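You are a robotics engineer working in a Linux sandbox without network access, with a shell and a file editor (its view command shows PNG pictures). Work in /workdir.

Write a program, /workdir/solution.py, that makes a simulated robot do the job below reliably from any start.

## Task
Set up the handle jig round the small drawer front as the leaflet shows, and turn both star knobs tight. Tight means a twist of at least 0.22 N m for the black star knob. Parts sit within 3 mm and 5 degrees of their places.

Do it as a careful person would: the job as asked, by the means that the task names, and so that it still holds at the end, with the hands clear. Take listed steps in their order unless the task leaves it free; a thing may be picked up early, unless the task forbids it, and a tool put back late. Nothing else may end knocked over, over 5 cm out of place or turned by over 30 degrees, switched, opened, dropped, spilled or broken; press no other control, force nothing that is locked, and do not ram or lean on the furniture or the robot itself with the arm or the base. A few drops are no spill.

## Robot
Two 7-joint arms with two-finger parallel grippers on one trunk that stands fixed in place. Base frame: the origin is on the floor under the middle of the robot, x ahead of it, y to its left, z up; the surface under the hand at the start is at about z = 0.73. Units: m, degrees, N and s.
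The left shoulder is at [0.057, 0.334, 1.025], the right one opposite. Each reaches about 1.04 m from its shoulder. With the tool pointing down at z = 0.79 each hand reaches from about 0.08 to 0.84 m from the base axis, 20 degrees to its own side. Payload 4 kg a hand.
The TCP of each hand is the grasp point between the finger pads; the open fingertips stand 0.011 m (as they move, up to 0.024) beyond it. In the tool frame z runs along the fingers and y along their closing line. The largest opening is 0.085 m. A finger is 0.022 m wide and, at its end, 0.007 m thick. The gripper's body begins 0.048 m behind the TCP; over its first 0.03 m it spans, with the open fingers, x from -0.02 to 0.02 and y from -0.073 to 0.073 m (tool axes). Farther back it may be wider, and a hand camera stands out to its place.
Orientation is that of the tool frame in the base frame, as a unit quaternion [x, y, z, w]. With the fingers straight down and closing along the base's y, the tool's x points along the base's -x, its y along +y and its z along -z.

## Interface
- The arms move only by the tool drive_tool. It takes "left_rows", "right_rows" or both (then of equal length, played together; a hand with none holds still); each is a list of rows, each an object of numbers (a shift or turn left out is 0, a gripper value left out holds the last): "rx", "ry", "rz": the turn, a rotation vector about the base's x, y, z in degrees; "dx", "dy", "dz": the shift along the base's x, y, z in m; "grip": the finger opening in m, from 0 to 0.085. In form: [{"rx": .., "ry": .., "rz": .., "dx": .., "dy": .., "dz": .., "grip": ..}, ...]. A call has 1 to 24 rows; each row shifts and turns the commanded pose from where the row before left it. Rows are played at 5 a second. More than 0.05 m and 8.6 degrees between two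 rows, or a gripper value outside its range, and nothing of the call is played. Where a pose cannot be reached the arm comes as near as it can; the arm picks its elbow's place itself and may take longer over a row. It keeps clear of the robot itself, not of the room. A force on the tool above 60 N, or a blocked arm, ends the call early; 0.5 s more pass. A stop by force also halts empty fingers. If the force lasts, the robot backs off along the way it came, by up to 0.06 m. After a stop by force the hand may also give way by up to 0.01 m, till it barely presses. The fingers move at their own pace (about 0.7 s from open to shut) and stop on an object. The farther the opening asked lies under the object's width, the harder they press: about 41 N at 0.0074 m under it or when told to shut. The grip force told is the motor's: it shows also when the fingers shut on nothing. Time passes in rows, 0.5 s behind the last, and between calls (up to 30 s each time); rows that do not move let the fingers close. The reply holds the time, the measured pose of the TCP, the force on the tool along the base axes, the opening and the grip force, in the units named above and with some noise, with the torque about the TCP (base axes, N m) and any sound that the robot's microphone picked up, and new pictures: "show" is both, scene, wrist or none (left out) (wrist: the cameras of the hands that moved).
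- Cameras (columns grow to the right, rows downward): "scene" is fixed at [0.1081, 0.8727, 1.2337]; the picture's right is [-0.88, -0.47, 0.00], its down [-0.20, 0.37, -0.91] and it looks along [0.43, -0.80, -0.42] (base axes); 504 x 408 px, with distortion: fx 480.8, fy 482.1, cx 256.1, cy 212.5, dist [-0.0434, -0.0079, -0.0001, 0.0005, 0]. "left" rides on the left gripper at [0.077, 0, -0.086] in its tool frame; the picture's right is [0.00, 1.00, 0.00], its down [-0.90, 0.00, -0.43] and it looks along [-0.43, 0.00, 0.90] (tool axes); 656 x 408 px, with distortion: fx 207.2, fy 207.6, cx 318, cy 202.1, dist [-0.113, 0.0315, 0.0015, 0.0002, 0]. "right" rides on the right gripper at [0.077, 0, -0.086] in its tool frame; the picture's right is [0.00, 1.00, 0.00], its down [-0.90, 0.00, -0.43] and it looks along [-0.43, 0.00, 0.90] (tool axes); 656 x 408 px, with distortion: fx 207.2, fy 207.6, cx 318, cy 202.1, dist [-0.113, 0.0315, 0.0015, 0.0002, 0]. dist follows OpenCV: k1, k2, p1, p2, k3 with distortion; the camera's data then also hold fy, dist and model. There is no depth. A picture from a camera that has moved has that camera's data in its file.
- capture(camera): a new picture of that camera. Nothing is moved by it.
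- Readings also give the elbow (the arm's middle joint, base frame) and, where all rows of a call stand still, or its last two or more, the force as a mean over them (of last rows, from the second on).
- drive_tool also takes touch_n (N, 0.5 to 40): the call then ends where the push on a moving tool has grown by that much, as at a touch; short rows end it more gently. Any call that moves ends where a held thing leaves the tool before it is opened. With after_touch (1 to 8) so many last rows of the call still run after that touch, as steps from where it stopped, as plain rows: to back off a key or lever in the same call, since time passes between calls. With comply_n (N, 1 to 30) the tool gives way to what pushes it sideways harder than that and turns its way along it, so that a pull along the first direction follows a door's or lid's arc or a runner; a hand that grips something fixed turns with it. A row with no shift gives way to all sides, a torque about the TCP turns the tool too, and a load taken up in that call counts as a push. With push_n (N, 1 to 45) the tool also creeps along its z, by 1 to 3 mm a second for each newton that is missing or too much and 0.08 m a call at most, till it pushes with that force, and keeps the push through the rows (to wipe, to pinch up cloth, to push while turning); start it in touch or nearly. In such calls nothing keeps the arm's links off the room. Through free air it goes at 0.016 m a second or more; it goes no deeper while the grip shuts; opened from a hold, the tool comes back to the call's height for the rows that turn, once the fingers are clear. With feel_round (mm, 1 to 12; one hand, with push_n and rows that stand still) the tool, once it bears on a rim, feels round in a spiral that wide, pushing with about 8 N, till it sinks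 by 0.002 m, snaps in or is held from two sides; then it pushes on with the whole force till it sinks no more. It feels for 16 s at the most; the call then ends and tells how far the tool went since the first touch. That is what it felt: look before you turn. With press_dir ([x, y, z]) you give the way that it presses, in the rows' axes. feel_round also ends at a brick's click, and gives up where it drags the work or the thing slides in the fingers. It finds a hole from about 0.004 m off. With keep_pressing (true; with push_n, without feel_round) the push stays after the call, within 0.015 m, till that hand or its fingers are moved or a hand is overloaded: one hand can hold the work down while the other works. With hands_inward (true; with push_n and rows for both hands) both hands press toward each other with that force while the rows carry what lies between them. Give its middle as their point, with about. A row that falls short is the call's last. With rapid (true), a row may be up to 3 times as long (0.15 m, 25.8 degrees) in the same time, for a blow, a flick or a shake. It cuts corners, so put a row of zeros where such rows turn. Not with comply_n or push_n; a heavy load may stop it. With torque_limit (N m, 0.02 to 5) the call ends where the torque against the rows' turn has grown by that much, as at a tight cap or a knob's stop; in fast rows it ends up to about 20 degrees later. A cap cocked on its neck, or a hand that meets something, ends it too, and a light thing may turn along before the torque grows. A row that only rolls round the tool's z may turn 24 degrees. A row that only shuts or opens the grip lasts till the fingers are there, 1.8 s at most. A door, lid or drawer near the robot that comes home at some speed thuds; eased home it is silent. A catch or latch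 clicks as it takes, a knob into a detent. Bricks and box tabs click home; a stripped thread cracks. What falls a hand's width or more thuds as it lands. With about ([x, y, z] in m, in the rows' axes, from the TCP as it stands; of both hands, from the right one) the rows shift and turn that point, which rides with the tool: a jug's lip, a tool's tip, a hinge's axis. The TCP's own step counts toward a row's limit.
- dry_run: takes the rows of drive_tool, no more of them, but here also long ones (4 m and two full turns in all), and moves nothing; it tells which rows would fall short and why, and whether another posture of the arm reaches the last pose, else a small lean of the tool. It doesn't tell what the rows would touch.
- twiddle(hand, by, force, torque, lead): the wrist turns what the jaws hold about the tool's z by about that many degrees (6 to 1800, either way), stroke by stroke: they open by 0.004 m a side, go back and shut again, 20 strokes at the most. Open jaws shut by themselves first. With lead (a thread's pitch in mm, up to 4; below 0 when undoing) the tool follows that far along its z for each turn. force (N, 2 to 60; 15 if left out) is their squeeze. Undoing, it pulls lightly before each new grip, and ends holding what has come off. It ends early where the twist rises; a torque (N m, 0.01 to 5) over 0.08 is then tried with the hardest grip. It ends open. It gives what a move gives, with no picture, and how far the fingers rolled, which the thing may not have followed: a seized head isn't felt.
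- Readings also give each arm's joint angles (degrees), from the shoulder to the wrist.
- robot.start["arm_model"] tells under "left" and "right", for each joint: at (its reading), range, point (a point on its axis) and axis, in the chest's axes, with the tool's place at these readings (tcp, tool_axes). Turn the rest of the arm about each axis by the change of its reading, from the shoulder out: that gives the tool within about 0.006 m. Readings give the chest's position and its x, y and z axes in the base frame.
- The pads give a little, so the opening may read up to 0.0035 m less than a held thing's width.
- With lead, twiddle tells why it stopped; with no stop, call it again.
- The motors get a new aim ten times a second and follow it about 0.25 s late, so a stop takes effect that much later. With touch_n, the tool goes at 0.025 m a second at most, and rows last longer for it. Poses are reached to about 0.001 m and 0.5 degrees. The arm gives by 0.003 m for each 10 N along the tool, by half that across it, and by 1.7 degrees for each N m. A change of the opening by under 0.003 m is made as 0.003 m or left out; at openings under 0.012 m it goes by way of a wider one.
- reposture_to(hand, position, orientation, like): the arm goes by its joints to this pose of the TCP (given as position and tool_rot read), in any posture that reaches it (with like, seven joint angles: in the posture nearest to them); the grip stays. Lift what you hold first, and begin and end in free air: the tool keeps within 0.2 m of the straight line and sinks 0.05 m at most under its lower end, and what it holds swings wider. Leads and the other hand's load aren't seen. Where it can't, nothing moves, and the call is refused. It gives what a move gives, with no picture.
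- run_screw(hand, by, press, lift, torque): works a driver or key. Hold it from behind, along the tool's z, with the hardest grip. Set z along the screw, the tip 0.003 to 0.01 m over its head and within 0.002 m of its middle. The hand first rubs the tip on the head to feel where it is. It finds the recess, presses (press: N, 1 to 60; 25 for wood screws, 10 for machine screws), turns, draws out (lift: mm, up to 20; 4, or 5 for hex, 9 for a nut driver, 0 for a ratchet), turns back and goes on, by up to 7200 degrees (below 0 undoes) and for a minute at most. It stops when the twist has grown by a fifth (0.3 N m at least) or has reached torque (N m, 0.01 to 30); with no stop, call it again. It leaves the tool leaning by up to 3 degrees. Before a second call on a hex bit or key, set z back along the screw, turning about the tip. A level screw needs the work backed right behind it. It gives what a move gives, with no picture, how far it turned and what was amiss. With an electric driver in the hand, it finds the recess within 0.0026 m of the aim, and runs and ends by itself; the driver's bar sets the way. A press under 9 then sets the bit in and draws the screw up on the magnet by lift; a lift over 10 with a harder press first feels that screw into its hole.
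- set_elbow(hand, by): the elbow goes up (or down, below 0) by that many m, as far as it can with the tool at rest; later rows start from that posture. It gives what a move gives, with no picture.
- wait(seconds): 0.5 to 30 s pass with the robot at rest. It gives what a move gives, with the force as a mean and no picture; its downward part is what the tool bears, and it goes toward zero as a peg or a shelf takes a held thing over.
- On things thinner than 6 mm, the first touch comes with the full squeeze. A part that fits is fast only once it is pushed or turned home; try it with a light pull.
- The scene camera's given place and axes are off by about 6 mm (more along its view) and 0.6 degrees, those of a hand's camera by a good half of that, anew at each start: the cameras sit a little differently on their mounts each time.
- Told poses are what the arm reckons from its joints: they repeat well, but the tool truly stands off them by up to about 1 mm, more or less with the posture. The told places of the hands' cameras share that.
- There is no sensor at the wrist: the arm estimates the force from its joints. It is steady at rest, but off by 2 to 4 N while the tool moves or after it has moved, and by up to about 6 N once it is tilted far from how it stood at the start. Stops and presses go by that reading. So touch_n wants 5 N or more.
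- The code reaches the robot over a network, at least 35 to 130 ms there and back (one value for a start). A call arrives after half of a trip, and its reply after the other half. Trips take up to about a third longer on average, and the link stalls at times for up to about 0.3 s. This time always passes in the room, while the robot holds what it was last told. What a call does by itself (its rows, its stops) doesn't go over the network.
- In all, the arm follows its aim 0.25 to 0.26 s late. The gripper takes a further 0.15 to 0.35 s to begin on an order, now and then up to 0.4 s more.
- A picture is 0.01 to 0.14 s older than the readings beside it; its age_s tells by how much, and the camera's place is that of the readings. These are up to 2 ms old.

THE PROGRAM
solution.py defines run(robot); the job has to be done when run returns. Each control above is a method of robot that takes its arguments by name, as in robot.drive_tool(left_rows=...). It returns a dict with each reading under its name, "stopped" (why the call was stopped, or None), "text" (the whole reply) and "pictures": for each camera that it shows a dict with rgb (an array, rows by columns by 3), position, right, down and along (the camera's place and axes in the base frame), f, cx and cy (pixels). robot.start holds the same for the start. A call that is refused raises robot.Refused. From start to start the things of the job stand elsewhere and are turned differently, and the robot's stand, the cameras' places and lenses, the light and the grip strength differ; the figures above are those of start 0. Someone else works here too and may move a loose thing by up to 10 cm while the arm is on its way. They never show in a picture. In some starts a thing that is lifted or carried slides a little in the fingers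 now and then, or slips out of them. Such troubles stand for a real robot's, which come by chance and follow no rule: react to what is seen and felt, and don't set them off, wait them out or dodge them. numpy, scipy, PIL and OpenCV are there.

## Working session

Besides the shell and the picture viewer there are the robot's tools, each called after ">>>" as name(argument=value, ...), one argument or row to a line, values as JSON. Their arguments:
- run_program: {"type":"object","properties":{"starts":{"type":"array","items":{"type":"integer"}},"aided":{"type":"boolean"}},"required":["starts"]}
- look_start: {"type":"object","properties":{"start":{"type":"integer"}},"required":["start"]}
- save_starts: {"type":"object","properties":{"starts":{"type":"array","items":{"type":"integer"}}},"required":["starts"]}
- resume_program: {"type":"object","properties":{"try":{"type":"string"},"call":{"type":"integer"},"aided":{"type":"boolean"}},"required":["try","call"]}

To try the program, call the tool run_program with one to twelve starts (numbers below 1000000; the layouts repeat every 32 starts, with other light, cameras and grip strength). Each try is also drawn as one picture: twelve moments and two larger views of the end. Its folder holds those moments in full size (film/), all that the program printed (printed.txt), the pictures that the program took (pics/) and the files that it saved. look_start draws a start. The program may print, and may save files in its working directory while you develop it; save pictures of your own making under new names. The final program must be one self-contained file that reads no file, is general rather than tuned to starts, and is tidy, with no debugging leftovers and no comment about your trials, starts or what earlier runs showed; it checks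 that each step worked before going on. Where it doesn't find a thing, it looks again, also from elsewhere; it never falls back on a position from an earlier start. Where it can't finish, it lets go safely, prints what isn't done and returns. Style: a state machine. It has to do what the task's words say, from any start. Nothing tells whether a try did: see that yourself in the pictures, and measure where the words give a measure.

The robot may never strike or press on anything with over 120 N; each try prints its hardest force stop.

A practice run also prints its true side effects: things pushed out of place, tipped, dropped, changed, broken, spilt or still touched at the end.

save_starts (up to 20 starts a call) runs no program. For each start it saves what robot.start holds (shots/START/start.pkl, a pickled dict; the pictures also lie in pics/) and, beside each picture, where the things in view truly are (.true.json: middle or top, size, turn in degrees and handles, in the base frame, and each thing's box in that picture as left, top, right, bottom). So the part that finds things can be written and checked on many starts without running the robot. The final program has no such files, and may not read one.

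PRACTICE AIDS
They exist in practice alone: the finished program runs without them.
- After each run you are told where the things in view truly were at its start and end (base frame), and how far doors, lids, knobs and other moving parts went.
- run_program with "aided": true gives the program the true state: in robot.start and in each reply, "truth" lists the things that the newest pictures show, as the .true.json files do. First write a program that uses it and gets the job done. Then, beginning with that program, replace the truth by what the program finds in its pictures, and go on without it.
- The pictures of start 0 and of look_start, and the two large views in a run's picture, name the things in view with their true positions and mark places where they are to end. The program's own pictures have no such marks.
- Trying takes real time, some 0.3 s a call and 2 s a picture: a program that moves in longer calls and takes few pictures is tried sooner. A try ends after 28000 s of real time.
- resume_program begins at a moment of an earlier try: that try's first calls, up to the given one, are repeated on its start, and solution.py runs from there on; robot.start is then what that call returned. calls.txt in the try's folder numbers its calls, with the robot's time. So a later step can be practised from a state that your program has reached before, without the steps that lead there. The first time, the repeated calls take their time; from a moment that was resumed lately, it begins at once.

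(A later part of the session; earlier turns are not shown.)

```bash
cd /workdir && cat src/60_plan.py; cat dev/hook.py; cat build.sh; ls src dev
```

```text
# ---------------------------------------------------------------------------------------------- planning grasps and ways

LOOK_HEIGHT = 0.045
STAND_OFF = pose([0, 0, -0.07])
FIRST_TURN = [pose(rotation=euler(-angle)) for angle in range(0, 101, 20)]


@cache
def hand_points(*gaps):
    """Points over the hand's skin, in the tool frame, with the fingers at each of these openings."""
    points = []
    for gap in gaps:
        sections = finger_sections(gap)
        for half, inner, outer, z in np.vstack([np.linspace(*pair, 3, endpoint=False) for pair in zip(sections, sections[1:])]):
            across = (inner, (inner + outer) / 2, outer) if z > sections[1, 3] else (outer - 0.007, outer)
            points += product(np.linspace(-half, half, 5), across + tuple(-y for y in across), [z])
    points += [(*rim, z) for z in (-0.07, -0.1, -0.14) for rim in circle(0.043, corners=20)]
    points += [(*rim, z) for z in (-0.17, -0.24, -0.32) for rim in circle(0.052, corners=16)]
    points += [(*rim, z) for z in (-0.072, -0.095, -0.12) for rim in circle(0.024, 0.085, corners=10)]
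    points += product((0.05, 0.085), (-0.045, 0, 0.045), (-0.14, -0.18))
    return np.array(points)


def distance_from_hand(poses, points, gap):
    """How near to a hand points come that ride with each of these poses in its tool frame."""
    x, y, z = np.moveaxis(carried(poses, points), -1, 0)
    sections = finger_sections(gap)
    half, inner, outer = (np.interp(-z, -sections[:, 3], sections[:, n]) for n in range(3))
    gripper = np.max([np.abs(x) - half, inner - np.abs(y), np.abs(y) - outer, z - sections[0, 3]], axis=0)
    camera = np.maximum(np.hypot(x - 0.075, y) - 0.045, z + 0.07)
    return np.minimum(gripper, camera).min(axis=1)


def part_points(kind):
    return kind.edges[kind.edge_owner < len(kind.prisms), :3]


class Grip:
    """Two opposite sides of a thing for the fingers to close on, with the tool poses (in its frame) that do so.

    holds: for each, the way the fingers point, where the middle of their tips is, and what it costs.
    """

    def __init__(self, across, width, holds):
        self.across, self.width = across, width
        self.poses = np.array([pose(tips - tip_reach(width) * along, np.c_[np.cross(closing, along), closing, along])
                               for closing in (across, -across) for along, tips, _ in holds])
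        self.costs = np.tile([cost for _, _, cost in holds], 2)


@cache
def main_grip(kind):
    """The grip on a thing's top, by which it can be put into the jig."""
    offsets = (0, -15, 15, -30, 30) if kind.long else (0, -3.5, 3.5, -7, 7)
    backs = [back for back in (0, 1.5, 3, 4.5) if back == 0 or back * MM < kind.depth / 2 - 0.001]
    holds = []
    for lean, offset, back in product(np.arange(-180, 180, 7.5), offsets, backs):
        if min(abs(lean), 180 - abs(lean)) <= (22.5 if kind is WASHER else 45 if kind.long else 90):
            along = spin(np.radians(lean) * kind.across) @ -UP
            tips = (kind.size[2] - kind.depth) / 2 * UP + (kind.depth / 2 - back * MM) * along
            holds.append((along, tips + offset * MM * np.cross(kind.across, along), 0.25 * back + abs(offset) / max(offsets) * 0.8))
    return Grip(kind.across, kind.width, holds)


@cache
def spare_grip(kind):
    """A grip that leaves a thing's top free for the other hand: across a long thing's thickness, or on a shank."""
    if kind.long:
        (_, _, low), (side, _, high) = kind.prisms[0].corners.min(axis=0), kind.prisms[0].corners.max(axis=0)
        return Grip(UP, high - low, [(way * np.eye(3)[0], np.array([way * (0.012 - side), y, (low + high) / 2]), 0)
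                                     for way, y in product((-1, 1), (-0.025, 0.025))])
    if len(kind.prisms) == 1:
        return main_grip(kind)
    _, radius, shoulder = kind.prisms[1].corners.max(axis=0)
    holds = []
    for way, slant in product((-1, 1), np.arange(0, 91, 15)):
        along, _, edge = (euler(90 - 90 * way) @ euler(0, -slant)).T
        corner = np.array([way * np.interp(slant, [0, 45, 90], [0.004, 0, -0.011]), 0, shoulder - 0.002])
        holds.append((along, corner - 0.011 * edge, 0))
    return Grip(kind.across, 2 * radius, holds)


def lean_of(poses):
    return angle_between(poses[..., :3, 2], -UP)


@dataclass
class Hold:
    """One way to take a part: the tool's pose in the part's frame and in the room, and the fingers' openings."""
    hand: Hand
    body: Body
    grasp: np.ndarray
    pick: np.ndarray
    width: float
    opening: float
    cost: float


@dataclass
class Plan:
    """One carry, to a slot, to the table, or to a meeting with the other hand, which then carries on."""
    hold: Hold
    goal: np.ndarray
    cost: float
    slot: Slot = None
    drop: float = 0.0
    then: 'Plan' = None
    misses: int = 0


def backed(tool, distance):
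    """A tool pose drawn back from a part: as nearly straight up as the plane of the pads allows."""
    return shifted(tool, distance * unit(UP - tool[2, 1] * tool[:3, 1]))


def effort(ease):
    return np.where(ease > 0.05, 1.5 * ramp(ease, 0.8, 0) ** 2, np.inf)


def strain(hand, poses):
    """What it costs a hand to work at these poses and a little above them; inf where it cannot."""
    raised = poses.copy()
    raised[:, 2, 3] += 0.06
    lean = lean_of(poses)
    cost = effort(np.minimum(hand.ease(poses), hand.ease(raised))) + (lean / 30) ** 2
    for balked in hand.balked:
        cost += 2 * ((np.linalg.norm(poses[:, :3, 3] - balked[:3, 3], axis=1) < 0.03)
                     & (np.abs(poses[:, :3, 1] @ balked[:3, 1]) > 0.9))
    return np.where((lean < 66) & (np.abs(poses[:, 2, 1]) < 0.5), cost, np.inf)


def crowding(intrusion):
    """What it costs to come so near to other things; inf where the hand would touch them."""
    return np.array([0, 0.25, 0.9, 3.0, np.inf])[np.sum(intrusion > -0.0008, axis=1)]


def wrist_turn(hand, poses, others):
    return 0.002 * np.abs(hand.posture(poses)[2] - hand.posture(others)[2])


def holds_on(hand, body, grip, relief):
    """The ways in which a hand can take a part where it lies, the cheapest first, and each grasp only once."""
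    kind = body.kind
    twins = kind.twins(body.T)
    twins = twins[(np.abs(twins[:, 2, :3] @ grip.across) < 0.45) & ((twins[:, 2, 2] > -0.5) | (not kind.flips))]
    if kind.fold == 0 and abs(body.T[2, 2]) < 0.97:
        twins = twins[np.abs(twins[:, 2, 1]) < 0.05]
    # A long part swings into line between the pads, so the hand may roll a little to reach it.
    rolls = np.array([0, -4, 4, -8, 8] if kind.long else [0])
    tips = pose(tip_reach(grip.width) * UP)
    rolled = np.array([tips @ pose(rotation=euler(roll=roll)) @ inverse(tips) for roll in rolls])
    twin, grasp, roll = np.indices((len(twins), len(grip.poses), len(rolls))).reshape(3, -1)
    picks = twins[twin] @ grip.poses[grasp] @ rolled[roll]
    costs = grip.costs[grasp] + 0.4 * np.abs(rolls[roll]) + strain(hand, picks) + wrist_turn(hand, picks, hand.tool)
    order, holds = np.argsort(costs)[:np.isfinite(costs).sum()], {}
    openings = grip.width + np.array([0.016, 0.010, 0.006])
    for batch in np.split(order, range(500, len(order), 500)) if len(order) else ():
        extra = np.array([crowding(relief.intrusion(picks[batch], hand_points(grip.width, opening))) + penalty
                          for opening, penalty in zip(openings, (0, 0.3, 1.0))])
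        for n, opening, cost in zip(batch, openings[extra.argmin(axis=0)], costs[batch] + extra.min(axis=0)):
            if cost < (holds[grasp[n]].cost if grasp[n] in holds else np.inf):
                holds[grasp[n]] = Hold(hand, body, grip.poses[grasp[n]], picks[n], grip.width, opening, cost)
        if len(holds) > 150:
            break
    return sorted(holds.values(), key=lambda hold: hold.cost)


def plan_carry(holds, goals, relief):
    """The cheapest carry with one of these holds of one hand to one of the goals, which are (pose, slot); or None."""
    if not holds or not goals:
        return None
    hand, kind, width, best = holds[0].hand, holds[0].body.kind, holds[0].width, None
    hold, goal = np.indices((len(holds), len(goals))).reshape(2, -1)
    picks, grasps, costs = (np.array([getattr(each, name) for each in holds])[hold] for name in ('pick', 'grasp', 'cost'))
    targets = np.array([T for T, _ in goals])[goal]
    places = targets @ grasps
    costs = costs + strain(hand, places) + wrist_turn(hand, places, picks) + 0.5 * np.linalg.norm((places - picks)[:, :2, 3], axis=1)
    if kind is KNOB and goals[0][1]:
        screwed = targets @ FIRST_TURN[-1] @ grasps
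        costs += np.where(wrist_turn(hand, places, screwed) < 0.36, strain(hand, screwed), np.inf)
    for batch in np.split(np.argsort(costs), range(200, len(costs), 200)):
        if costs[batch[0]] >= cost_of(best):
            break
        intrusion = relief.intrusion(places[batch], hand_points(width, width + 0.007))
        drops = np.maximum(intrusion[:, 0] + 0.001, 0)
        totals = costs[batch] + 0.3 * crowding(intrusion - drops[:, None]) + 150 * drops
        totals[drops > (kind.drop if goals[0][1] else 0.003)] = np.inf
        if totals.min() < cost_of(best):
            n = totals.argmin()
            place, slot = goals[goal[batch[n]]]
            best = Plan(holds[hold[batch[n]]], place, totals[n], slot, drops[n])
    return best


def cost_of(plan):
    return plan.cost if plan else np.inf


@cache
def meeting_poses():
    """Tool poses in the air in front of the robot, turned every way that points down or level."""
    turns = [euler(bearing, lean) @ euler(yaw) @ FINGERS_DOWN
             for bearing, lean, yaw in product(range(0, 360, 30), range(15, 106, 15), range(0, 360, 30))]
    return np.array([pose(place, turn) for place in product((0.42, 0.5), (0.0, 0.1), (0.86,)) for turn in turns])


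def plan_meeting(hold, taker, take, gap, relief):
    """Where a held part suits the other hand best, whose tool is to be at take in its frame: that pose and its cost."""
    giving = meeting_poses().copy()
    sides = [(hold.hand, np.eye(4), hold.width), (taker, inverse(hold.grasp) @ take, gap)]
    costs = sum(effort(np.minimum(hand.ease(giving @ tool), hand.ease(giving @ tool @ STAND_OFF)) - 0.3)
                + (lean_of(giving @ tool) / 90) ** 2 + 10 * np.maximum(hand.side * wrist_of(giving @ tool)[:, 1] - 0.3, 0)
                for hand, tool, _ in sides)
    order = np.argsort(costs)[:40]
    giving, costs = giving[order], costs[order]
    rise = np.max([relief.intrusion(giving @ tool @ back, hand_points(opening))[:, 3] + 0.02
                   for _, tool, opening in sides for back in (np.eye(4), STAND_OFF)], axis=0).clip(0)
    costs = np.where(rise < 0.1, costs + 10 * rise, np.inf)
    best = costs.argmin()
    return shifted(giving[best], rise[best] * UP) @ inverse(hold.grasp), costs[best]


def plan_handover(holds, taker, goals, relief):
    """The cheapest way to turn a part over by passing it to the other hand, which takes it to a goal; or None."""
    best = None
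    for hold in holds[:6]:
        grip = main_grip(hold.body.kind)
        straight, gap = np.flatnonzero(lean_of(grip.poses) < 1), grip.width + 0.014
        twins = hold.body.kind.twins(np.eye(4))[::1 if hold.body.kind.fold else 6]
        twin, grasp = (index.ravel() for index in np.meshgrid(np.arange(len(twins)), straight))
        takes = twins[twin] @ grip.poses[grasp]
        beside = inverse(hold.grasp) @ takes
        room = np.minimum(distance_from_hand(beside, hand_points(grip.width, gap), hold.width),
                          distance_from_hand(np.linalg.inv(beside), hand_points(hold.width), gap))
        costs = np.where(room > 0.004, grip.costs[grasp] + ramp(room, 0.007, 0.004), np.inf)
        for n in np.argsort(costs)[:min(np.isfinite(costs).sum(), 6)]:
            meeting, cost = plan_meeting(hold, taker, takes[n], gap, relief)
            taking = Hold(taker, hold.body, grip.poses[grasp[n]], meeting @ takes[n], grip.width, gap, hold.cost + costs[n] + cost)
            then = plan_carry([taking], goals, relief)
            if cost_of(then) < cost_of(best):
                best = Plan(hold, meeting, then.cost, then=then)
    return best


def slot_goals(bench, kind):
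    return [(T, slot) for slot in bench.open_slots() if slot.kind is kind
            for T in kind.twins(bench.base.T @ slot.local) if T[2, 2] > 0]


def table_goals(body, relief):
    """Free places on the table for a part that is to rest as it does now, or as near to that as it can."""
    kind = body.kind
    rest = 0 if body.upright else min(kind.rests, key=lambda rest: abs(rest - angle_between(body.T[:3, 2], UP)))
    return [(resting(kind, spot, heading, rest, TABLE_Z), None)
            for spot in relief.free_spots(kind.radius, 5) for heading in range(0, 360, 20)]


def detours(hand, first, last):
    """The stops between two poses: none, or drawn back toward the robot, or over a place where the wrist turns freely."""
    hub = np.array([0.44, 0.2 * hand.side, max(first[2, 3], last[2, 3])])
    return ([], [shifted(T, [min(0.5 - T[0, 3], 0), 0, 0]) for T in (first, last)],
            [pose(hub, first[:3, :3]), pose(hub, last[:3, :3])],
            [pose(hub, first[:3, :3]), tool_pose(hub, 180), pose(hub, last[:3, :3])])


def plan_route(hand, end, relief, points):
    """Tool poses that lead to a pose: up, across as low as is safe, and down. None if no way is clear."""
    start = hand.aim
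    for detour, height in product(range(4), np.r_[0, np.arange(0.78, 1.0, 0.01)]):
        first, last = (shifted(T, max(height - T[2, 3], 0) * UP) for T in (start, end))
        stops = [first, *detours(hand, first, last)[detour], last]
        way = np.array([first] + hand.lines(stops, 0.012))
        ease = hand.ease(way)
        if ease.min() > min(0.02, ease[0] - 0.01):
            intrusion = relief.intrusion(way, points)
            at_an_end = np.minimum(*(np.linalg.norm((way - T)[:, :2, 3], axis=1) for T in (start, end))) < 0.02
            if np.where(at_an_end & (intrusion[:, 2] > 0.1), intrusion[:, 0], intrusion[:, 2]).max() < -0.006:
                return [*stops, end]
    return None


# ======== DEV HOOK ========
import pickle, zlib, base64, time as _time, traceback, builtins
np.set_printoptions(precision=1, suppress=True, linewidth=200)
_KINDS = {k.name: k for k in globals().values() if isinstance(k, Kind)}
_LOG = None
def log(*a):
    builtins.print(*a, file=_LOG, flush=True)
def print(*a):
    builtins.print(f'[{_R.n}]', *a); log('!!', *a)
def fmt(T):
    e = Rotation.from_matrix(T[:3, :3]).as_euler('ZYX', degrees=True)
    return f'{T[:3, 3] * 1e3} {e}'
def rel(a, b):
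    return f'{(a[:3, 3] - b[:3, 3]) * 1e3} {Rotation.from_matrix(a[:3, :3] @ b[:3, :3].T).as_rotvec(degrees=True)}'
class Wrap:
    def __init__(s, robot, n=0):
        s.r, s.n, s.start, s.Refused, s.pics, s.truth = robot, n, robot.start, robot.Refused, [], None
    def __getattr__(s, name):
        f = getattr(s.r, name)
        def call(**a):
            try: r = f(**a)
            except Exception as e:
                log('  REFUSED', name, str(e)[:300]); raise
            s.n += 1
            h = a.get('hand') or ('left' if 'left_rows' in a else 'right')
            opts = {k: v for k, v in a.items() if not k.endswith('rows') and k not in ('hand', 'like', 'position', 'orientation')}
            n = len(a.get(h + '_rows', []))
            T = pose(r[h + '_position'], Rotation.from_quat(r[h + '_tool_rot']).as_matrix())
            extra = [l for l in r['text'].split('\n') if any(w in l for w in ('short', 'sound', 'felt', 'twist', 'rolled', 'left the', 'reach'))]
            log(f'  {s.n} t{r["t"]:.0f} {h[0]} {name if name != "drive_tool" else n} {opts or ""} {T[:3, 3] * 1e3} {tool_angles(T)} F{np.array(r[h + "_contact_force"])} g{r[h + "_finger_gap"] * 1e3:.1f} E{(np.array(r[h + "_elbow"]) * 1e3).astype(int)}', r['stopped'] or '', ' / '.join(extra)[:400])
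            if r.get('truth'): s.truth = r['truth']
            for cam, p in (r.get('pictures') or {}).items():
                s.pics.append(dict(n=s.n, hand=cam, tool=pose(r[cam + '_position'], Rotation.from_quat(r[cam + '_tool_rot']).as_matrix()), gap=r[cam + '_finger_gap'], pic={k: v for k, v in p.items() if k != 'rgb'}, truth=r.get('truth')))
            return r
        return call
def dump(J):
    b = J.bench
    d = dict(hands=[(h.mount, h.calibrated, h.table_colour) for h in J.hands], surveys=J.surveys, setbacks=J.setbacks)
    if b: d.update(base=b.base.T, seen=[s.seen for s in b.slots], fixtures=[(x.kind.name, x.T) for x in b.fixtures], loose=[(x.kind.name, x.T, x.score) for x in b.loose], ground=b.ground)
    return zlib.compress(pickle.dumps(d))
def undump(J, z):
    d = pickle.loads(zlib.decompress(z))
    for h, x in zip(J.hands, d['hands']): h.mount, h.calibrated, h.table_colour = x
    J.surveys, J.setbacks = d['surveys'], d['setbacks']
    if 'base' in d:
        b = J.bench = Bench(Body(BASE, d['base'])); b.ground = d['ground']
        for s, x in zip(b.slots, d['seen']): s.seen = x
        b.fixtures = [Body(_KINDS[n], T) for n, T in d['fixtures']]; b.loose = [Body(_KINDS[n], T, sc) for n, T, sc in d['loose']]
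def _spy(owner, name, show):
    f = getattr(owner, name) if owner else globals()[name]
    def g(*a, **k):
        r = f(*a, **k)
        try: log('   >', name, show(r, *a, **k))
        except Exception as e: log('   >', name, 'spy failed', e)
        return r
    setattr(owner, name, g) if owner else globals().__setitem__(name, g)
_spy(None, 'fit_held', lambda r, kind, T, *a, **k: f'{kind.name} {r[1]:.2f} moved {rel(r[0], T)} at {fmt(r[0])}')
_spy(Bench, 'refresh', lambda r, b, view, part: f'{r} {part.score:.2f} {fmt(part.T)}')
_spy(Bench, 'locate', lambda r, b, slot, *a: f'{fmt(r)}')
_spy(Bench, 'measure', lambda r, b, slot, *a: f'{slot.kind.name} {r[1]:.2f} off {rel(inverse(b.base.T) @ r[0], slot.local)}')
_spy(None, 'plan_route', lambda r, *a: 'NONE' if r is None else f'{len(r)} z{r[1][2, 3] * 1e3:.0f}')
RESUME = None
STOP = lambda J, name: J.setbacks > 7
def run(robot):
    global _LOG, _R
    _LOG = open('log.txt', 'w'); _R = Wrap(robot, RESUME[0] if RESUME else 0)
    J = Job(_R); state = J.wake; states = {}; t0 = _time.time()
    if RESUME:
        undump(J, base64.b85decode(RESUME[2])); state = getattr(J, RESUME[1])
    try:
        while state:
            name = state.__name__
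            if name in ('choose', 'tighten', 'survey', 'inspect'): states[_R.n, name] = dump(J)
            log(f'== {name} @{_R.n} {_time.time() - t0:.0f}s')
            if STOP and STOP(J, name): break
            state = J.step(state)
            if name == 'survey' and J.bench:
                for x in [J.bench.base] + J.bench.fixtures + J.bench.loose: log('    ', x.kind.name, f'{x.score:.2f}', fmt(x.T))
            if name in ('choose', 'approach') and J.plan:
                p = J.plan
                while p:
                    h = p.hold; log(f'   plan {h.hand.name} {h.body.kind.name} cost {p.cost:.2f} pick {h.pick[:3, 3] * 1e3} {tool_angles(h.pick)} open {h.width * 1e3:.0f}/{h.opening * 1e3:.0f} goal {fmt(p.goal)} slot {p.slot is not None} drop {p.drop * 1e3:.1f}'); p = p.then
    except Exception:
        builtins.print(traceback.format_exc()[-1500:]); log(traceback.format_exc())
    builtins.print(f'{_R.n} calls, {len(_R.pics)} pics, {_time.time() - t0:.0f}s')
    pickle.dump(dict(states=states, pics=_R.pics), open('dev.pkl', 'wb'))
#!/bin/bash
# usage: build.sh [final] | build.sh dev [RUN_DIR CALL STATE] 
cd /workdir
cat src/[0-9]*.py > solution.py
if [ "$1" = dev ]; then
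  cat dev/hook.py >> solution.py
  if [ -n "$2" ]; then
    python - "$2" "$3" "$4" >> solution.py <<'PY'
import sys,pickle,base64
d=pickle.load(open(f'runs/{sys.argv[1]}/dev.pkl','rb'))['states']; n=int(sys.argv[2])
k=[k for k in d if k[0]==n][-1]
print('RESUME =',(n,sys.argv[3] or k[1],base64.b85encode(d[k])))
PY
  fi
fi
python -c "import ast;ast.parse(open('solution.py').read())" && wc solution.py
dev:
ba1.py
bench0.pkl
bench11.pkl
bench12.pkl
bench14.pkl
bench18.pkl
bench19.pkl
bench2.pkl
bench20.pkl
bench27.pkl
bench31.pkl
bench4.pkl
bench5.pkl
cal.py
cal0.pkl
cam.py
col.pkl
col.py
collect.py
det.pkl
det.py
dims.py
ds.py
gm.py
gm2.py
ground.pkl
hook.py
mot.py
mounts.pkl
pf.py
plansim.py
regm.py
rest.py
seg.sh
sheet.py
sv.py
sw.py
t1.py
t2.py
t3.py
truth.py

src:
10_geometry.py
15_kit.py
20_view.py
30_fit.py
40_find.py
45_bench.py
50_hand.py
60_plan.py
70_job.py
```

```bash
cd /workdir && cut -c1-330 runs/016_start1/log.txt | tail -n 62; ./build.sh dev
```

```text
   > plan_route 3 z804
  404 t648 r 1  [ 791.5 -181.7  803.7] [   9.4  -11.6 -141.6] F[ 1.1 -2.1 -0.3] g54.4 E[ 433 -259 1204]  
  405 t651 r 12 {'touch_n': 7.0} [ 791.2 -182.2  759.2] [   9.5  -11.4 -141.5] F[ 0.8 -0.5 -0.9] g54.1 E[ 442 -259 1184]  
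  406 t653 r 2  [ 791.3 -182.2  759.7] [   9.4  -11.6 -141.6] F[ 1.  -0.6 -0.9] g38.1 E[ 442 -259 1184]  
  407 t654 r 4  [ 791.6 -181.5  790.2] [   9.4  -11.6 -141.6] F[ 2.7  0.2 -1.1] g38.1 E[ 437 -260 1199]  
  408 t655 r 1 {'show': 'wrist'} [ 791.5 -181.7  789.2] [   9.4  -11.6 -141.6] F[ 2.8  0.3 -1.2] g38.1 E[ 436 -260 1198]  
   > fit_held star knob 0.67 moved [-0.8  0.3 -0.6] [-0.  -0.1 -0. ] at [ 797.  -176.3  769.3] [-141.6   -0.1   -0.1]
== carry @408 23s
   > plan_route 5 z837
  409 t661 r 24  [ 440.1 -199.7  837.2] [ 13.8   3.5 -77.5] F[ 2.3  0.4 -1.1] g38.1 E[ 279 -351 1382]  
  410 t665 r 15  [592.5 178.2 836.5] [ 14.2   4.5 -71.9] F[ 0.  -1.2 -1.5] g38.1 E[ 384 -106 1173]  
== align @410 27s
  411 t665 r 1 {'show': 'wrist'} [592.5 177.8 837.3] [ 14.4   4.3 -71.9] F[ 2.  -2.   0.6] g38.1 E[ 383 -106 1175]  
   > fit_held star knob 0.57 moved [0.2 1.5 0.1] [-0.   0.  -0.1] at [589.8 186.4 817.5] [-72.1   0.    0.4]
   > locate [590.  185.4 806. ] [-0.1 -0.   0. ]
== insert @411 28s
  412 t666 r 1  [592.1 176.5 833.4] [ 14.3   4.5 -71.9] F[ 1.7 -0.8  1.8] g38.1 E[ 384 -108 1176]  
  413 t668 r 6 {'touch_n': 7.0} [592.5 177.2 825.8] [ 14.3   4.5 -71.8] F[ 0.4 -1.8  6.7] g38.1 E[ 386 -108 1171]  
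  414 t673 r 21  [582.3 183.5 825.5] [   2.1  -15.3 -172. ] F[ 4.  -2.   4.3] g38.1 E[ 271  -21 1216]  
  415 t676 r 12 {'touch_n': 16} [582.3 183.5 825.6] [   2.1  -15.1 -172. ] F[ 9.   2.6 -9.7] g38.1 E[ 272  -21 1217]  
  416 t677 r 1  [582.3 183.6 825.6] [   2.   -15.1 -172. ] F[ 9.4  2.7 -9. ] g38.1 E[ 272  -22 1216]  
== release @416 34s
  417 t679 r 2  [582.3 183.6 825.5] [   2.1  -15.1 -172. ] F[ 2.2 -1.3  0.6] g45.1 E[ 272  -21 1217]  
  418 t680 r 4  [580.2 183.5 878.9] [   2.1  -15.1 -172. ] F[ 0.9 -1.2 -0.5] g45.1 E[ 268  -32 1237]  
  419 t681 r 1 {'show': 'wrist'} [579.7 183.6 878. ] [   2.1  -15.1 -172. ] F[ 0.8 -1.1 -0.5] g45.1 E[ 268  -30 1236]  
   > plan_route 3 z903
  420 t683 r 2  [586.9 134.9 902.8] [   2.3  -15.2 -172. ] F[ 1.3 -1.8  0.7] g85.1 E[ 262  -60 1277]  
  421 t684 r 1 {'show': 'wrist'} [586.9 134.9 902.5] [   2.3  -15.2 -172. ] F[ 1.3 -1.7  0.8] g85.1 E[ 262  -60 1277]  
   > measure star knob 0.38 off [-0.2  0.1 -1.1] [ 0.  -0.2 42.9]
== choose @421 37s
   plan right star knob cost 3.70 pick [ 792.3 -182.5  758.9] [   9.3  -11.8 -141.6] open 38/54 goal [590.  185.4 806. ] [-72.1   0.    0.1] slot True drop 0.0
== tighten @421 37s
   > plan_route 3 z870
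  422 t686 r 6  [589.8 -64.6 869.5] [   0.2    0.  -179.7] F[ 1.3 -0.8  0.4] g54.4 E[ 316 -150 1307]  
  423 t687 r 1 {'show': 'wrist'} [589.8 -64.5 869.4] [   0.2    0.  -179.7] F[ 1.3 -0.7  0.3] g54.4 E[ 316 -150 1307]  
  424 t688 r 1  [589.7 -64.3 854.8] [   0.2    0.  -179.7] F[1.8 0.1 0.1] g54.4 E[ 320 -149 1302]  
  425 t690 r 8 {'touch_n': 7.0} [589.2 -64.5 824.2] [  0.1   0.1 179.8] F[ 1.3 -2.   0.4] g54.4 E[ 327 -144 1289]  
  426 t755 r twiddle {'by': 900, 'force': 15, 'torque': 0.35, 'lead': 1.25} [590.3 -65.7 823.6] [ 0.8 -0.2 20. ] F[-0.3 -1.9  1.1] g57.9 E[ 306  -89 1268]  fingers rolled: 880.0
  427 t818 r twiddle {'by': 900, 'force': 15, 'torque': 0.35, 'lead': 1.25} [590.5 -64.6 820.3] [ 0.6 -0.2 20.3] F[-0.4 -0.6  0.9] g58.4 E[ 307  -90 1266]  fingers rolled: 720.0
  428 t873 r twiddle {'by': 900, 'force': 15, 'torque': 0.35, 'lead': 1.25} [589.2 -64.6 819.5] [  0.7  -0.5 128. ] F[ 0.7 -0.9 -0.7] g57.6 E[ 334 -158 1293] the twist at the wrist rose to the torque asked for fingers rolled: 476.0 / stopped: the twist at the wrist rose to the torque asked for
  429 t874 r 2  [589.2 -64.6 819.5] [  0.7  -0.5 128. ] F[ 0.7 -1.  -0.7] g54.4 E[ 334 -158 1293]  
  430 t875 r 4  [589.5 -65.6 864.5] [  0.8  -0.5 128. ] F[-0.1 -1.2  0.2] g54.4 E[ 321 -166 1310]  
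== tighten @430 115s
   > plan_route 3 z1020
  431 t880 r 21  [ 378.9 -361.6 1019.6] [  0.3   0.2 -90.2] F[ 0.7  0.7 -0.7] g85.1 E[  86 -343 1445]  
   > plan_route 3 z870
  432 t883 l 13  [589.6 185.3 869.1] [  0.    0.2 179.9] F[0.1 2.  0.2] g54.4 E[ 321  218 1336]  
  433 t884 l 1 {'show': 'wrist'} [589.6 185.2 869.2] [ -0.1   0.1 179.7] F[-0.4  1.3 -0.1] g54.4 E[ 319  219 1335]  
  434 t885 l 1  [590.3 184.7 854.6] [ -0.1   0.1 179.7] F[1.5 0.2 1.1] g54.4 E[ 326  216 1329]  
  435 t887 l 8 {'touch_n': 7.0} [589.9 184.5 824.8] [ -0.1   0.2 179.7] F[0.3 0.7 1.1] g54.4 E[ 338  213 1318]  
  436 t952 l twiddle {'by': 900, 'force': 15, 'torque': 0.35, 'lead': 1.25} [590.3 184.6 822.2] [ 0.5 -0.1 -0. ] F[ 0.6  1.1 -0.6] g58.9 E[ 387  366 1286]  fingers rolled: 900.0
  437 t1013 l twiddle {'by': 900, 'force': 15, 'torque': 0.35, 'lead': 1.25} [590.2 184.7 821.1] [  0.2  -0.5 -29.9] F[3.  1.4 1.1] g58.4 E[ 396  391 1270]  fingers rolled: 750.0
  438 t1066 l twiddle {'by': 900, 'force': 15, 'torque': 0.35, 'lead': 1.25} [590.5 184.1 821. ] [  1.2  -0.1 144.3] F[ 1.6 -0.4 -0.1] g57.6 E[ 355  268 1318] the twist at the wrist rose to the torque asked for fingers rolled: 424.0 / stopped: the twist at the wrist rose to the torque asked for
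  439 t1068 l 2  [590.5 184.1 821. ] [  1.2  -0.1 144.3] F[ 1.4 -0.3 -0.1] g53.6 E[ 355  268 1318]  
  440 t1069 l 4  [589.9 184.  866.3] [  1.2  -0.1 144.3] F[ 2.2  1.5 -0.7] g53.6 E[ 336  273 1337]  
== tighten @440 199s
== finish @440 199s
   > plan_route 3 z1020
  441 t1071 l 8  [ 378.8  359.9 1019.4] [-0.3 -0.2 89.6] F[1.4 0.  0. ] g85.1 E[  86  352 1444]  
  442 t1073 l reposture_to  [ 379.9  359.5 1019.8] [ 0.2  0.2 89.7] F[-0.2  1.   0.2] g85.1 E[  89  339 1443]  
== report @442 201s
!! The jig is set up and both knobs are tight.
 1713 10714 87221 solution.py
```

>>> run_program(
  starts=[3,5,6,7,8,9],
  aided=true,
)

```text
start 3: the program ran to its end; ended at 1452 s after 599 calls; force stops 0; side effects: none; picture: runs/017_start3/film.png
truly, at the start (base frame, m): brass dog middle [0.761, 0.249, 0.747], turned 22.0 degrees; brass dog middle [0.605, 0.43, 0.747], turned -68.0 degrees; brass dog middle [0.45, 0.186, 0.747], turned -109.0 degrees; brass dog middle [0.451, 0.108, 0.747], turned 89.0 degrees; silver drill bush middle [0.463, 0.294, 0.741], turned -120.0 degrees; silver drill bush middle [0.503, 0.214, 0.741], turned -107.0 degrees; black drill bush middle [0.6, 0.239, 0.741], turned -107.0 degrees; small drawer front middle [0.385, -0.115, 0.739], turned -166.0 degrees; dowelled fence middle [0.729, -0.336, 0.746], turned -21.0 degrees; red guide bar middle [0.72, 0.075, 0.746], turned -77.0 degrees; spacer block middle [0.554, -0.141, 0.739], turned -2.0 degrees; thick washer middle [0.735, 0.355, 0.766], turned -90.0 degrees; spacer block middle [0.655, -0.192, 0.739], turned 150.0 degrees; thick washer middle [0.735, 0.295, 0.766], turned -90.0 degrees; black star knob middle [0.759, -0.166, 0.74], turned 84.0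 degrees; black star knob middle [0.735, -0.231, 0.74], turned 151.0 degrees
truly, at the end (base frame, m): brass dog middle [0.629, 0.005, 0.753], turned -130.0 degrees; brass dog middle [0.629, 0.115, 0.753], turned 91.0 degrees; silver drill bush middle [0.59, 0.125, 0.785], turned -141.0 degrees; silver drill bush middle [0.591, -0.003, 0.785], turned -114.0 degrees; black drill bush middle [0.59, 0.061, 0.785], turned -131.0 degrees; small drawer front middle [0.591, 0.06, 0.763], turned -90.0 degrees; dowelled fence middle [0.551, 0.06, 0.756], turned 90.0 degrees; red guide bar middle [0.591, 0.061, 0.779], turned -90.0 degrees; spacer block middle [0.591, -0.065, 0.763], turned 90.0 degrees; thick washer middle [0.59, -0.066, 0.786], turned -128.0 degrees; spacer block middle [0.591, 0.186, 0.763], turned 90.0 degrees; black star knob middle [0.59, 0.185, 0.799], turned 156.0 degrees; black star knob middle [0.59, -0.065, 0.799], turned 80.0 degrees; brass knob middle [0.51, 0.485, 0.753], turned 90.0 degrees; dark drawer middle [0.53, 0.553, 0.774], turned -90.0 degrees; brass knob middle [0.56, 0.485, 0.753], turned 90.0 degrees
[96] The fingers did not close on the brass dog.
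[329] The guide bar was not held as it should be.
[599] The jig is set up and both knobs are tight.
599 calls, 202 pics, 797s

start 5: the program ran to its end; ended at 1116 s after 634 calls; force stops 0; side effects: none; picture: runs/017_start5/film.png
truly, at the start (base frame, m): brass dog middle [0.67, 0.418, 0.74], turned -172.0 degrees; brass dog middle [0.412, 0.049, 0.747], turned -111.0 degrees; brass dog middle [0.68, 0.151, 0.747], turned -3.0 degrees; brass dog middle [0.507, -0.023, 0.747], turned 155.0 degrees; silver drill bush middle [0.483, 0.248, 0.741], turned 112.0 degrees; silver drill bush middle [0.487, 0.434, 0.741], turned -123.0 degrees; black drill bush middle [0.452, 0.382, 0.741], turned 53.0 degrees; small drawer front middle [0.434, -0.188, 0.739], turned -32.0 degrees; dowelled fence middle [0.651, -0.307, 0.746], turned 95.0 degrees; red guide bar middle [0.725, 0.06, 0.746], turned -90.0 degrees; spacer block middle [0.535, -0.352, 0.739], turned 30.0 degrees; thick washer middle [0.735, 0.355, 0.766], turned -90.0 degrees; spacer block middle [0.716, -0.375, 0.739], turned -96.0 degrees; thick washer middle [0.735, 0.295, 0.766], turned -90.0 degrees; black star knob middle [0.661, -0.117, 0.74], turned 96.0 degrees; black star knob middle [0.717, -0.296, 0.74], turned 29.0 degrees
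truly, at the end (base frame, m): brass dog middle [0.59, 0.156, 0.753], turned 156.0 degrees; brass dog middle [0.629, 0.005, 0.753], turned -132.0 degrees; brass dog middle [0.628, 0.115, 0.753], turned -5.0 degrees; brass dog middle [0.59, -0.035, 0.753], turned -115.0 degrees; silver drill bush middle [0.483, 0.248, 0.741], turned 112.0 degrees; silver drill bush middle [0.487, 0.434, 0.741], turned -123.0 degrees; black drill bush middle [0.452, 0.382, 0.741], turned 53.0 degrees; small drawer front middle [0.59, 0.06, 0.763], turned -91.0 degrees; dowelled fence middle [0.551, 0.06, 0.756], turned 90.0 degrees; red guide bar middle [0.725, 0.06, 0.746], turned -90.0 degrees; spacer block middle [0.59, -0.064, 0.763], turned 90.0 degrees; thick washer middle [0.735, 0.355, 0.766], turned -90.0 degrees; spacer block middle [0.589, 0.186, 0.763], turned 0.0 degrees; thick washer middle [0.735, 0.295, 0.766], turned -90.0 degrees; black star knob middle [0.661, -0.117, 0.74], turned 96.0 degrees; black star knob middle [0.717, -0.296, 0.74], turned 29.0 degrees
[154] The brass dog has been moved to where there is more room.
[169] The brass dog has been moved to where there is more room.
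[184] The brass dog has been moved to where there is more room.
[284] The way to the guide bar is not clear.
[372] The way to the guide bar is not clear.
[459] The way to the guide bar is not clear.
[546] The way to the guide bar is not clear.
[634] The way to the guide bar is not clear.
634 calls, 252 pics, 669s

start 6: the program ran to its end; ended at 1512 s after 669 calls; force stops 0; side effects: none; picture: runs/017_start6/film.png
truly, at the start (base frame, m): brass dog middle [0.716, 0.33, 0.747], turned 120.0 degrees; brass dog middle [0.398, 0.162, 0.747], turned 61.0 degrees; brass dog middle [0.663, 0.319, 0.747], turned 54.0 degrees; brass dog middle [0.455, 0.022, 0.747], turned -88.0 degrees; silver drill bush middle [0.478, 0.326, 0.741], turned -178.0 degrees; silver drill bush middle [0.43, 0.103, 0.741], turned -49.0 degrees; black drill bush middle [0.687, -0.001, 0.74], turned 88.0 degrees; small drawer front middle [0.443, -0.33, 0.739], turned -135.0 degrees; dowelled fence middle [0.399, -0.19, 0.746], turned 174.0 degrees; red guide bar middle [0.725, -0.04, 0.746], turned -90.0 degrees; spacer block middle [0.441, -0.068, 0.739], turned 54.0 degrees; thick washer middle [0.735, 0.255, 0.766], turned -90.0 degrees; spacer block middle [0.729, -0.402, 0.739], turned 27.0 degrees; thick washer middle [0.735, 0.195, 0.766], turned -90.0 degrees; black star knob middle [0.734, -0.28, 0.74], turned 53.0 degrees; black star knob middle [0.824, -0.347, 0.74], turned 101.0 degrees
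truly, at the end (base frame, m): brass dog middle [0.629, -0.094, 0.753], turned 5.0 degrees; brass dog middle [0.629, 0.015, 0.753], turned -105.0 degrees; silver drill bush middle [0.59, -0.102, 0.785], turned 144.0 degrees; silver drill bush middle [0.59, 0.025, 0.785], turned -49.0 degrees; black drill bush middle [0.59, -0.039, 0.785], turned 62.0 degrees; small drawer front middle [0.591, -0.04, 0.763], turned -90.0 degrees; dowelled fence middle [0.551, -0.04, 0.756], turned -90.0 degrees; red guide bar middle [0.59, -0.039, 0.779], turned -90.0 degrees; spacer block middle [0.59, 0.084, 0.763], turned 90.0 degrees; spacer block middle [0.59, -0.164, 0.763], turned 0.0 degrees; thick washer middle [0.59, -0.164, 0.786], turned -73.0 degrees; black star knob middle [0.59, -0.165, 0.799], turned 2.0 degrees; black star knob middle [0.59, 0.085, 0.799], turned 155.0 degrees; brass knob middle [0.51, 0.385, 0.753], turned 90.0 degrees; dark drawer middle [0.53, 0.453, 0.774], turned -90.0 degrees; brass knob middle [0.56, 0.385, 0.753], turned 90.0 degrees
[128] Things round the brass dog are not where they were.
[320] The way to the guide bar is not clear.
[504] The way to the washer is not clear.
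[669] The jig is set up and both knobs are tight.
669 calls, 242 pics, 787s

start 7: the program ran to its end; ended at 1573 s after 676 calls; force stops 0; side effects: none; picture: runs/017_start7/film.png
truly, at the start (base frame, m): brass dog middle [0.712, 0.142, 0.747], turned 178.0 degrees; brass dog middle [0.455, 0.332, 0.747], turned 32.0 degrees; brass dog middle [0.383, 0.103, 0.747], turned -86.0 degrees; brass dog middle [0.712, 0.297, 0.747], turned -24.0 degrees; silver drill bush middle [0.652, 0.141, 0.741], turned -13.0 degrees; silver drill bush middle [0.491, 0.09, 0.741], turned 97.0 degrees; black drill bush middle [0.427, 0.231, 0.741], turned 170.0 degrees; small drawer front middle [0.529, -0.288, 0.739], turned -87.0 degrees; dowelled fence middle [0.603, -0.31, 0.749], turned -90.0 degrees; red guide bar middle [0.724, -0.038, 0.746], turned -86.0 degrees; spacer block middle [0.339, -0.254, 0.739], turned 131.0 degrees; thick washer middle [0.735, 0.255, 0.766], turned -90.0 degrees; spacer block middle [0.751, -0.361, 0.739], turned -151.0 degrees; thick washer middle [0.735, 0.195, 0.766], turned -90.0 degrees; black star knob middle [0.703, -0.26, 0.74], turned 80.0 degrees; black star knob middle [0.829, -0.313, 0.74], turned 142.0 degrees
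truly, at the end (base frame, m): brass dog middle [0.629, -0.095, 0.753], turned -30.0 degrees; brass dog middle [0.628, 0.015, 0.753], turned -86.0 degrees; silver drill bush middle [0.589, 0.024, 0.785], turned -24.0 degrees; silver drill bush middle [0.59, -0.105, 0.785], turned 94.0 degrees; black drill bush middle [0.59, -0.041, 0.785], turned 156.0 degrees; small drawer front middle [0.59, -0.04, 0.763], turned -90.0 degrees; dowelled fence middle [0.551, -0.039, 0.756], turned -90.0 degrees; red guide bar middle [0.59, -0.041, 0.779], turned -90.0 degrees; spacer block middle [0.59, 0.086, 0.763], turned 180.0 degrees; thick washer middle [0.591, -0.164, 0.786], turned -79.0 degrees; spacer block middle [0.591, -0.164, 0.763], turned -90.0 degrees; black star knob middle [0.59, -0.165, 0.799], turned 79.0 degrees; black star knob middle [0.59, 0.085, 0.799], turned 153.0 degrees; brass knob middle [0.51, 0.385, 0.753], turned 90.0 degrees; dark drawer middle [0.53, 0.453, 0.774], turned -90.0 degrees; brass knob middle [0.56, 0.385, 0.753], turned 90.0 degrees
[219] The spacer block was not held as it should be.
[377] No silver bush is to be seen.
[478] The silver bush was not held as it should be.
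[676] The jig is set up and both knobs are tight.
676 calls, 243 pics, 846s

start 8: the program ran to its end; ended at 1154 s after 470 calls; force stops 0; side effects: none; picture: runs/017_start8/film.png
truly, at the start (base frame, m): brass dog middle [0.531, 0.16, 0.747], turned 13.0 degrees; brass dog middle [0.388, 0.073, 0.747], turned 68.0 degrees; brass dog middle [0.625, 0.316, 0.747], turned 108.0 degrees; brass dog middle [0.686, 0.317, 0.747], turned 157.0 degrees; silver drill bush middle [0.465, 0.168, 0.741], turned -146.0 degrees; silver drill bush middle [0.468, 0.232, 0.741], turned -141.0 degrees; black drill bush middle [0.812, 0.225, 0.741], turned 145.0 degrees; small drawer front middle [0.398, -0.179, 0.739], turned 4.0 degrees; dowelled fence middle [0.66, -0.317, 0.746], turned 63.0 degrees; red guide bar middle [0.725, -0.039, 0.746], turned -93.0 degrees; spacer block middle [0.671, -0.439, 0.739], turned 178.0 degrees; thick washer middle [0.735, 0.255, 0.766], turned -90.0 degrees; spacer block middle [0.833, -0.319, 0.739], turned -5.0 degrees; thick washer middle [0.735, 0.195, 0.766], turned -90.0 degrees; black star knob middle [0.767, -0.227, 0.74], turned 95.0 degrees; black star knob middle [0.764, -0.335, 0.74], turned 117.0 degrees
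truly, at the end (base frame, m): brass dog middle [0.629, 0.014, 0.753], turned 78.0 degrees; brass dog middle [0.629, -0.095, 0.753], turned 69.0 degrees; silver drill bush middle [0.591, 0.024, 0.785], turned -159.0 degrees; silver drill bush middle [0.59, -0.105, 0.785], turned -166.0 degrees; black drill bush middle [0.59, -0.041, 0.785], turned 125.0 degrees; small drawer front middle [0.59, -0.041, 0.763], turned 90.0 degrees; dowelled fence middle [0.551, -0.04, 0.756], turned 90.0 degrees; red guide bar middle [0.59, -0.041, 0.779], turned -90.0 degrees; spacer block middle [0.59, -0.164, 0.763], turned -90.0 degrees; spacer block middle [0.591, 0.085, 0.763], turned 90.0 degrees; thick washer middle [0.59, -0.164, 0.786], turned -116.0 degrees; black star knob middle [0.59, 0.085, 0.799], turned 71.0 degrees; black star knob middle [0.59, -0.165, 0.799], turned 61.0 degrees; brass knob middle [0.51, 0.385, 0.753], turned 90.0 degrees; dark drawer middle [0.53, 0.453, 0.774], turned -90.0 degrees; brass knob middle [0.56, 0.385, 0.753], turned 90.0 degrees
[206] The way to the spacer block is not clear.
[470] The jig is set up and both knobs are tight.
470 calls, 161 pics, 665s

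start 9: the program ran to its end; ended at 1305 s after 559 calls; force stops 0; side effects: none; picture: runs/017_start9/film.png
truly, at the start (base frame, m): brass dog middle [0.556, 0.318, 0.747], turned 141.0 degrees; brass dog middle [0.386, 0.135, 0.747], turned 102.0 degrees; brass dog middle [0.867, 0.233, 0.747], turned 61.0 degrees; brass dog middle [0.665, 0.129, 0.747], turned -121.0 degrees; silver drill bush middle [0.825, 0.195, 0.741], turned -9.0 degrees; silver drill bush middle [0.671, 0.301, 0.741], turned 65.0 degrees; black drill bush middle [0.559, 0.157, 0.741], turned -135.0 degrees; small drawer front middle [0.424, -0.307, 0.739], turned -34.0 degrees; dowelled fence middle [0.654, -0.344, 0.746], turned -96.0 degrees; red guide bar middle [0.726, -0.02, 0.746], turned -86.0 degrees; spacer block middle [0.458, -0.15, 0.739], turned -76.0 degrees; thick washer middle [0.735, 0.255, 0.766], turned -90.0 degrees; spacer block middle [0.659, -0.226, 0.739], turned -40.0 degrees; thick washer middle [0.735, 0.195, 0.766], turned -90.0 degrees; black star knob middle [0.735, -0.247, 0.74], turned 94.0 degrees; black star knob middle [0.716, -0.384, 0.74], turned -1.0 degrees
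truly, at the end (base frame, m): brass dog middle [0.629, 0.015, 0.753], turned 111.0 degrees; brass dog middle [0.629, -0.094, 0.753], turned -150.0 degrees; silver drill bush middle [0.59, -0.104, 0.785], turned -32.0 degrees; silver drill bush middle [0.59, 0.024, 0.785], turned 35.0 degrees; black drill bush middle [0.589, -0.04, 0.785], turned -155.0 degrees; small drawer front middle [0.59, -0.041, 0.763], turned -89.0 degrees; dowelled fence middle [0.551, -0.04, 0.756], turned -90.0 degrees; red guide bar middle [0.59, -0.039, 0.779], turned -90.0 degrees; spacer block middle [0.59, -0.164, 0.763], turned -90.0 degrees; spacer block middle [0.591, 0.086, 0.763], turned -90.0 degrees; thick washer middle [0.591, -0.165, 0.786], turned -116.0 degrees; black star knob middle [0.59, 0.085, 0.799], turned 81.0 degrees; black star knob middle [0.59, -0.165, 0.799], turned 9.0 degrees; brass knob middle [0.51, 0.385, 0.753], turned 90.0 degrees; dark drawer middle [0.53, 0.453, 0.774], turned -90.0 degrees; brass knob middle [0.56, 0.385, 0.753], turned 90.0 degrees
[223] The way to the guide bar is not clear.
[314] The way to the guide bar is not clear.
[559] The jig is set up and both knobs are tight.
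559 calls, 199 pics, 702s
```

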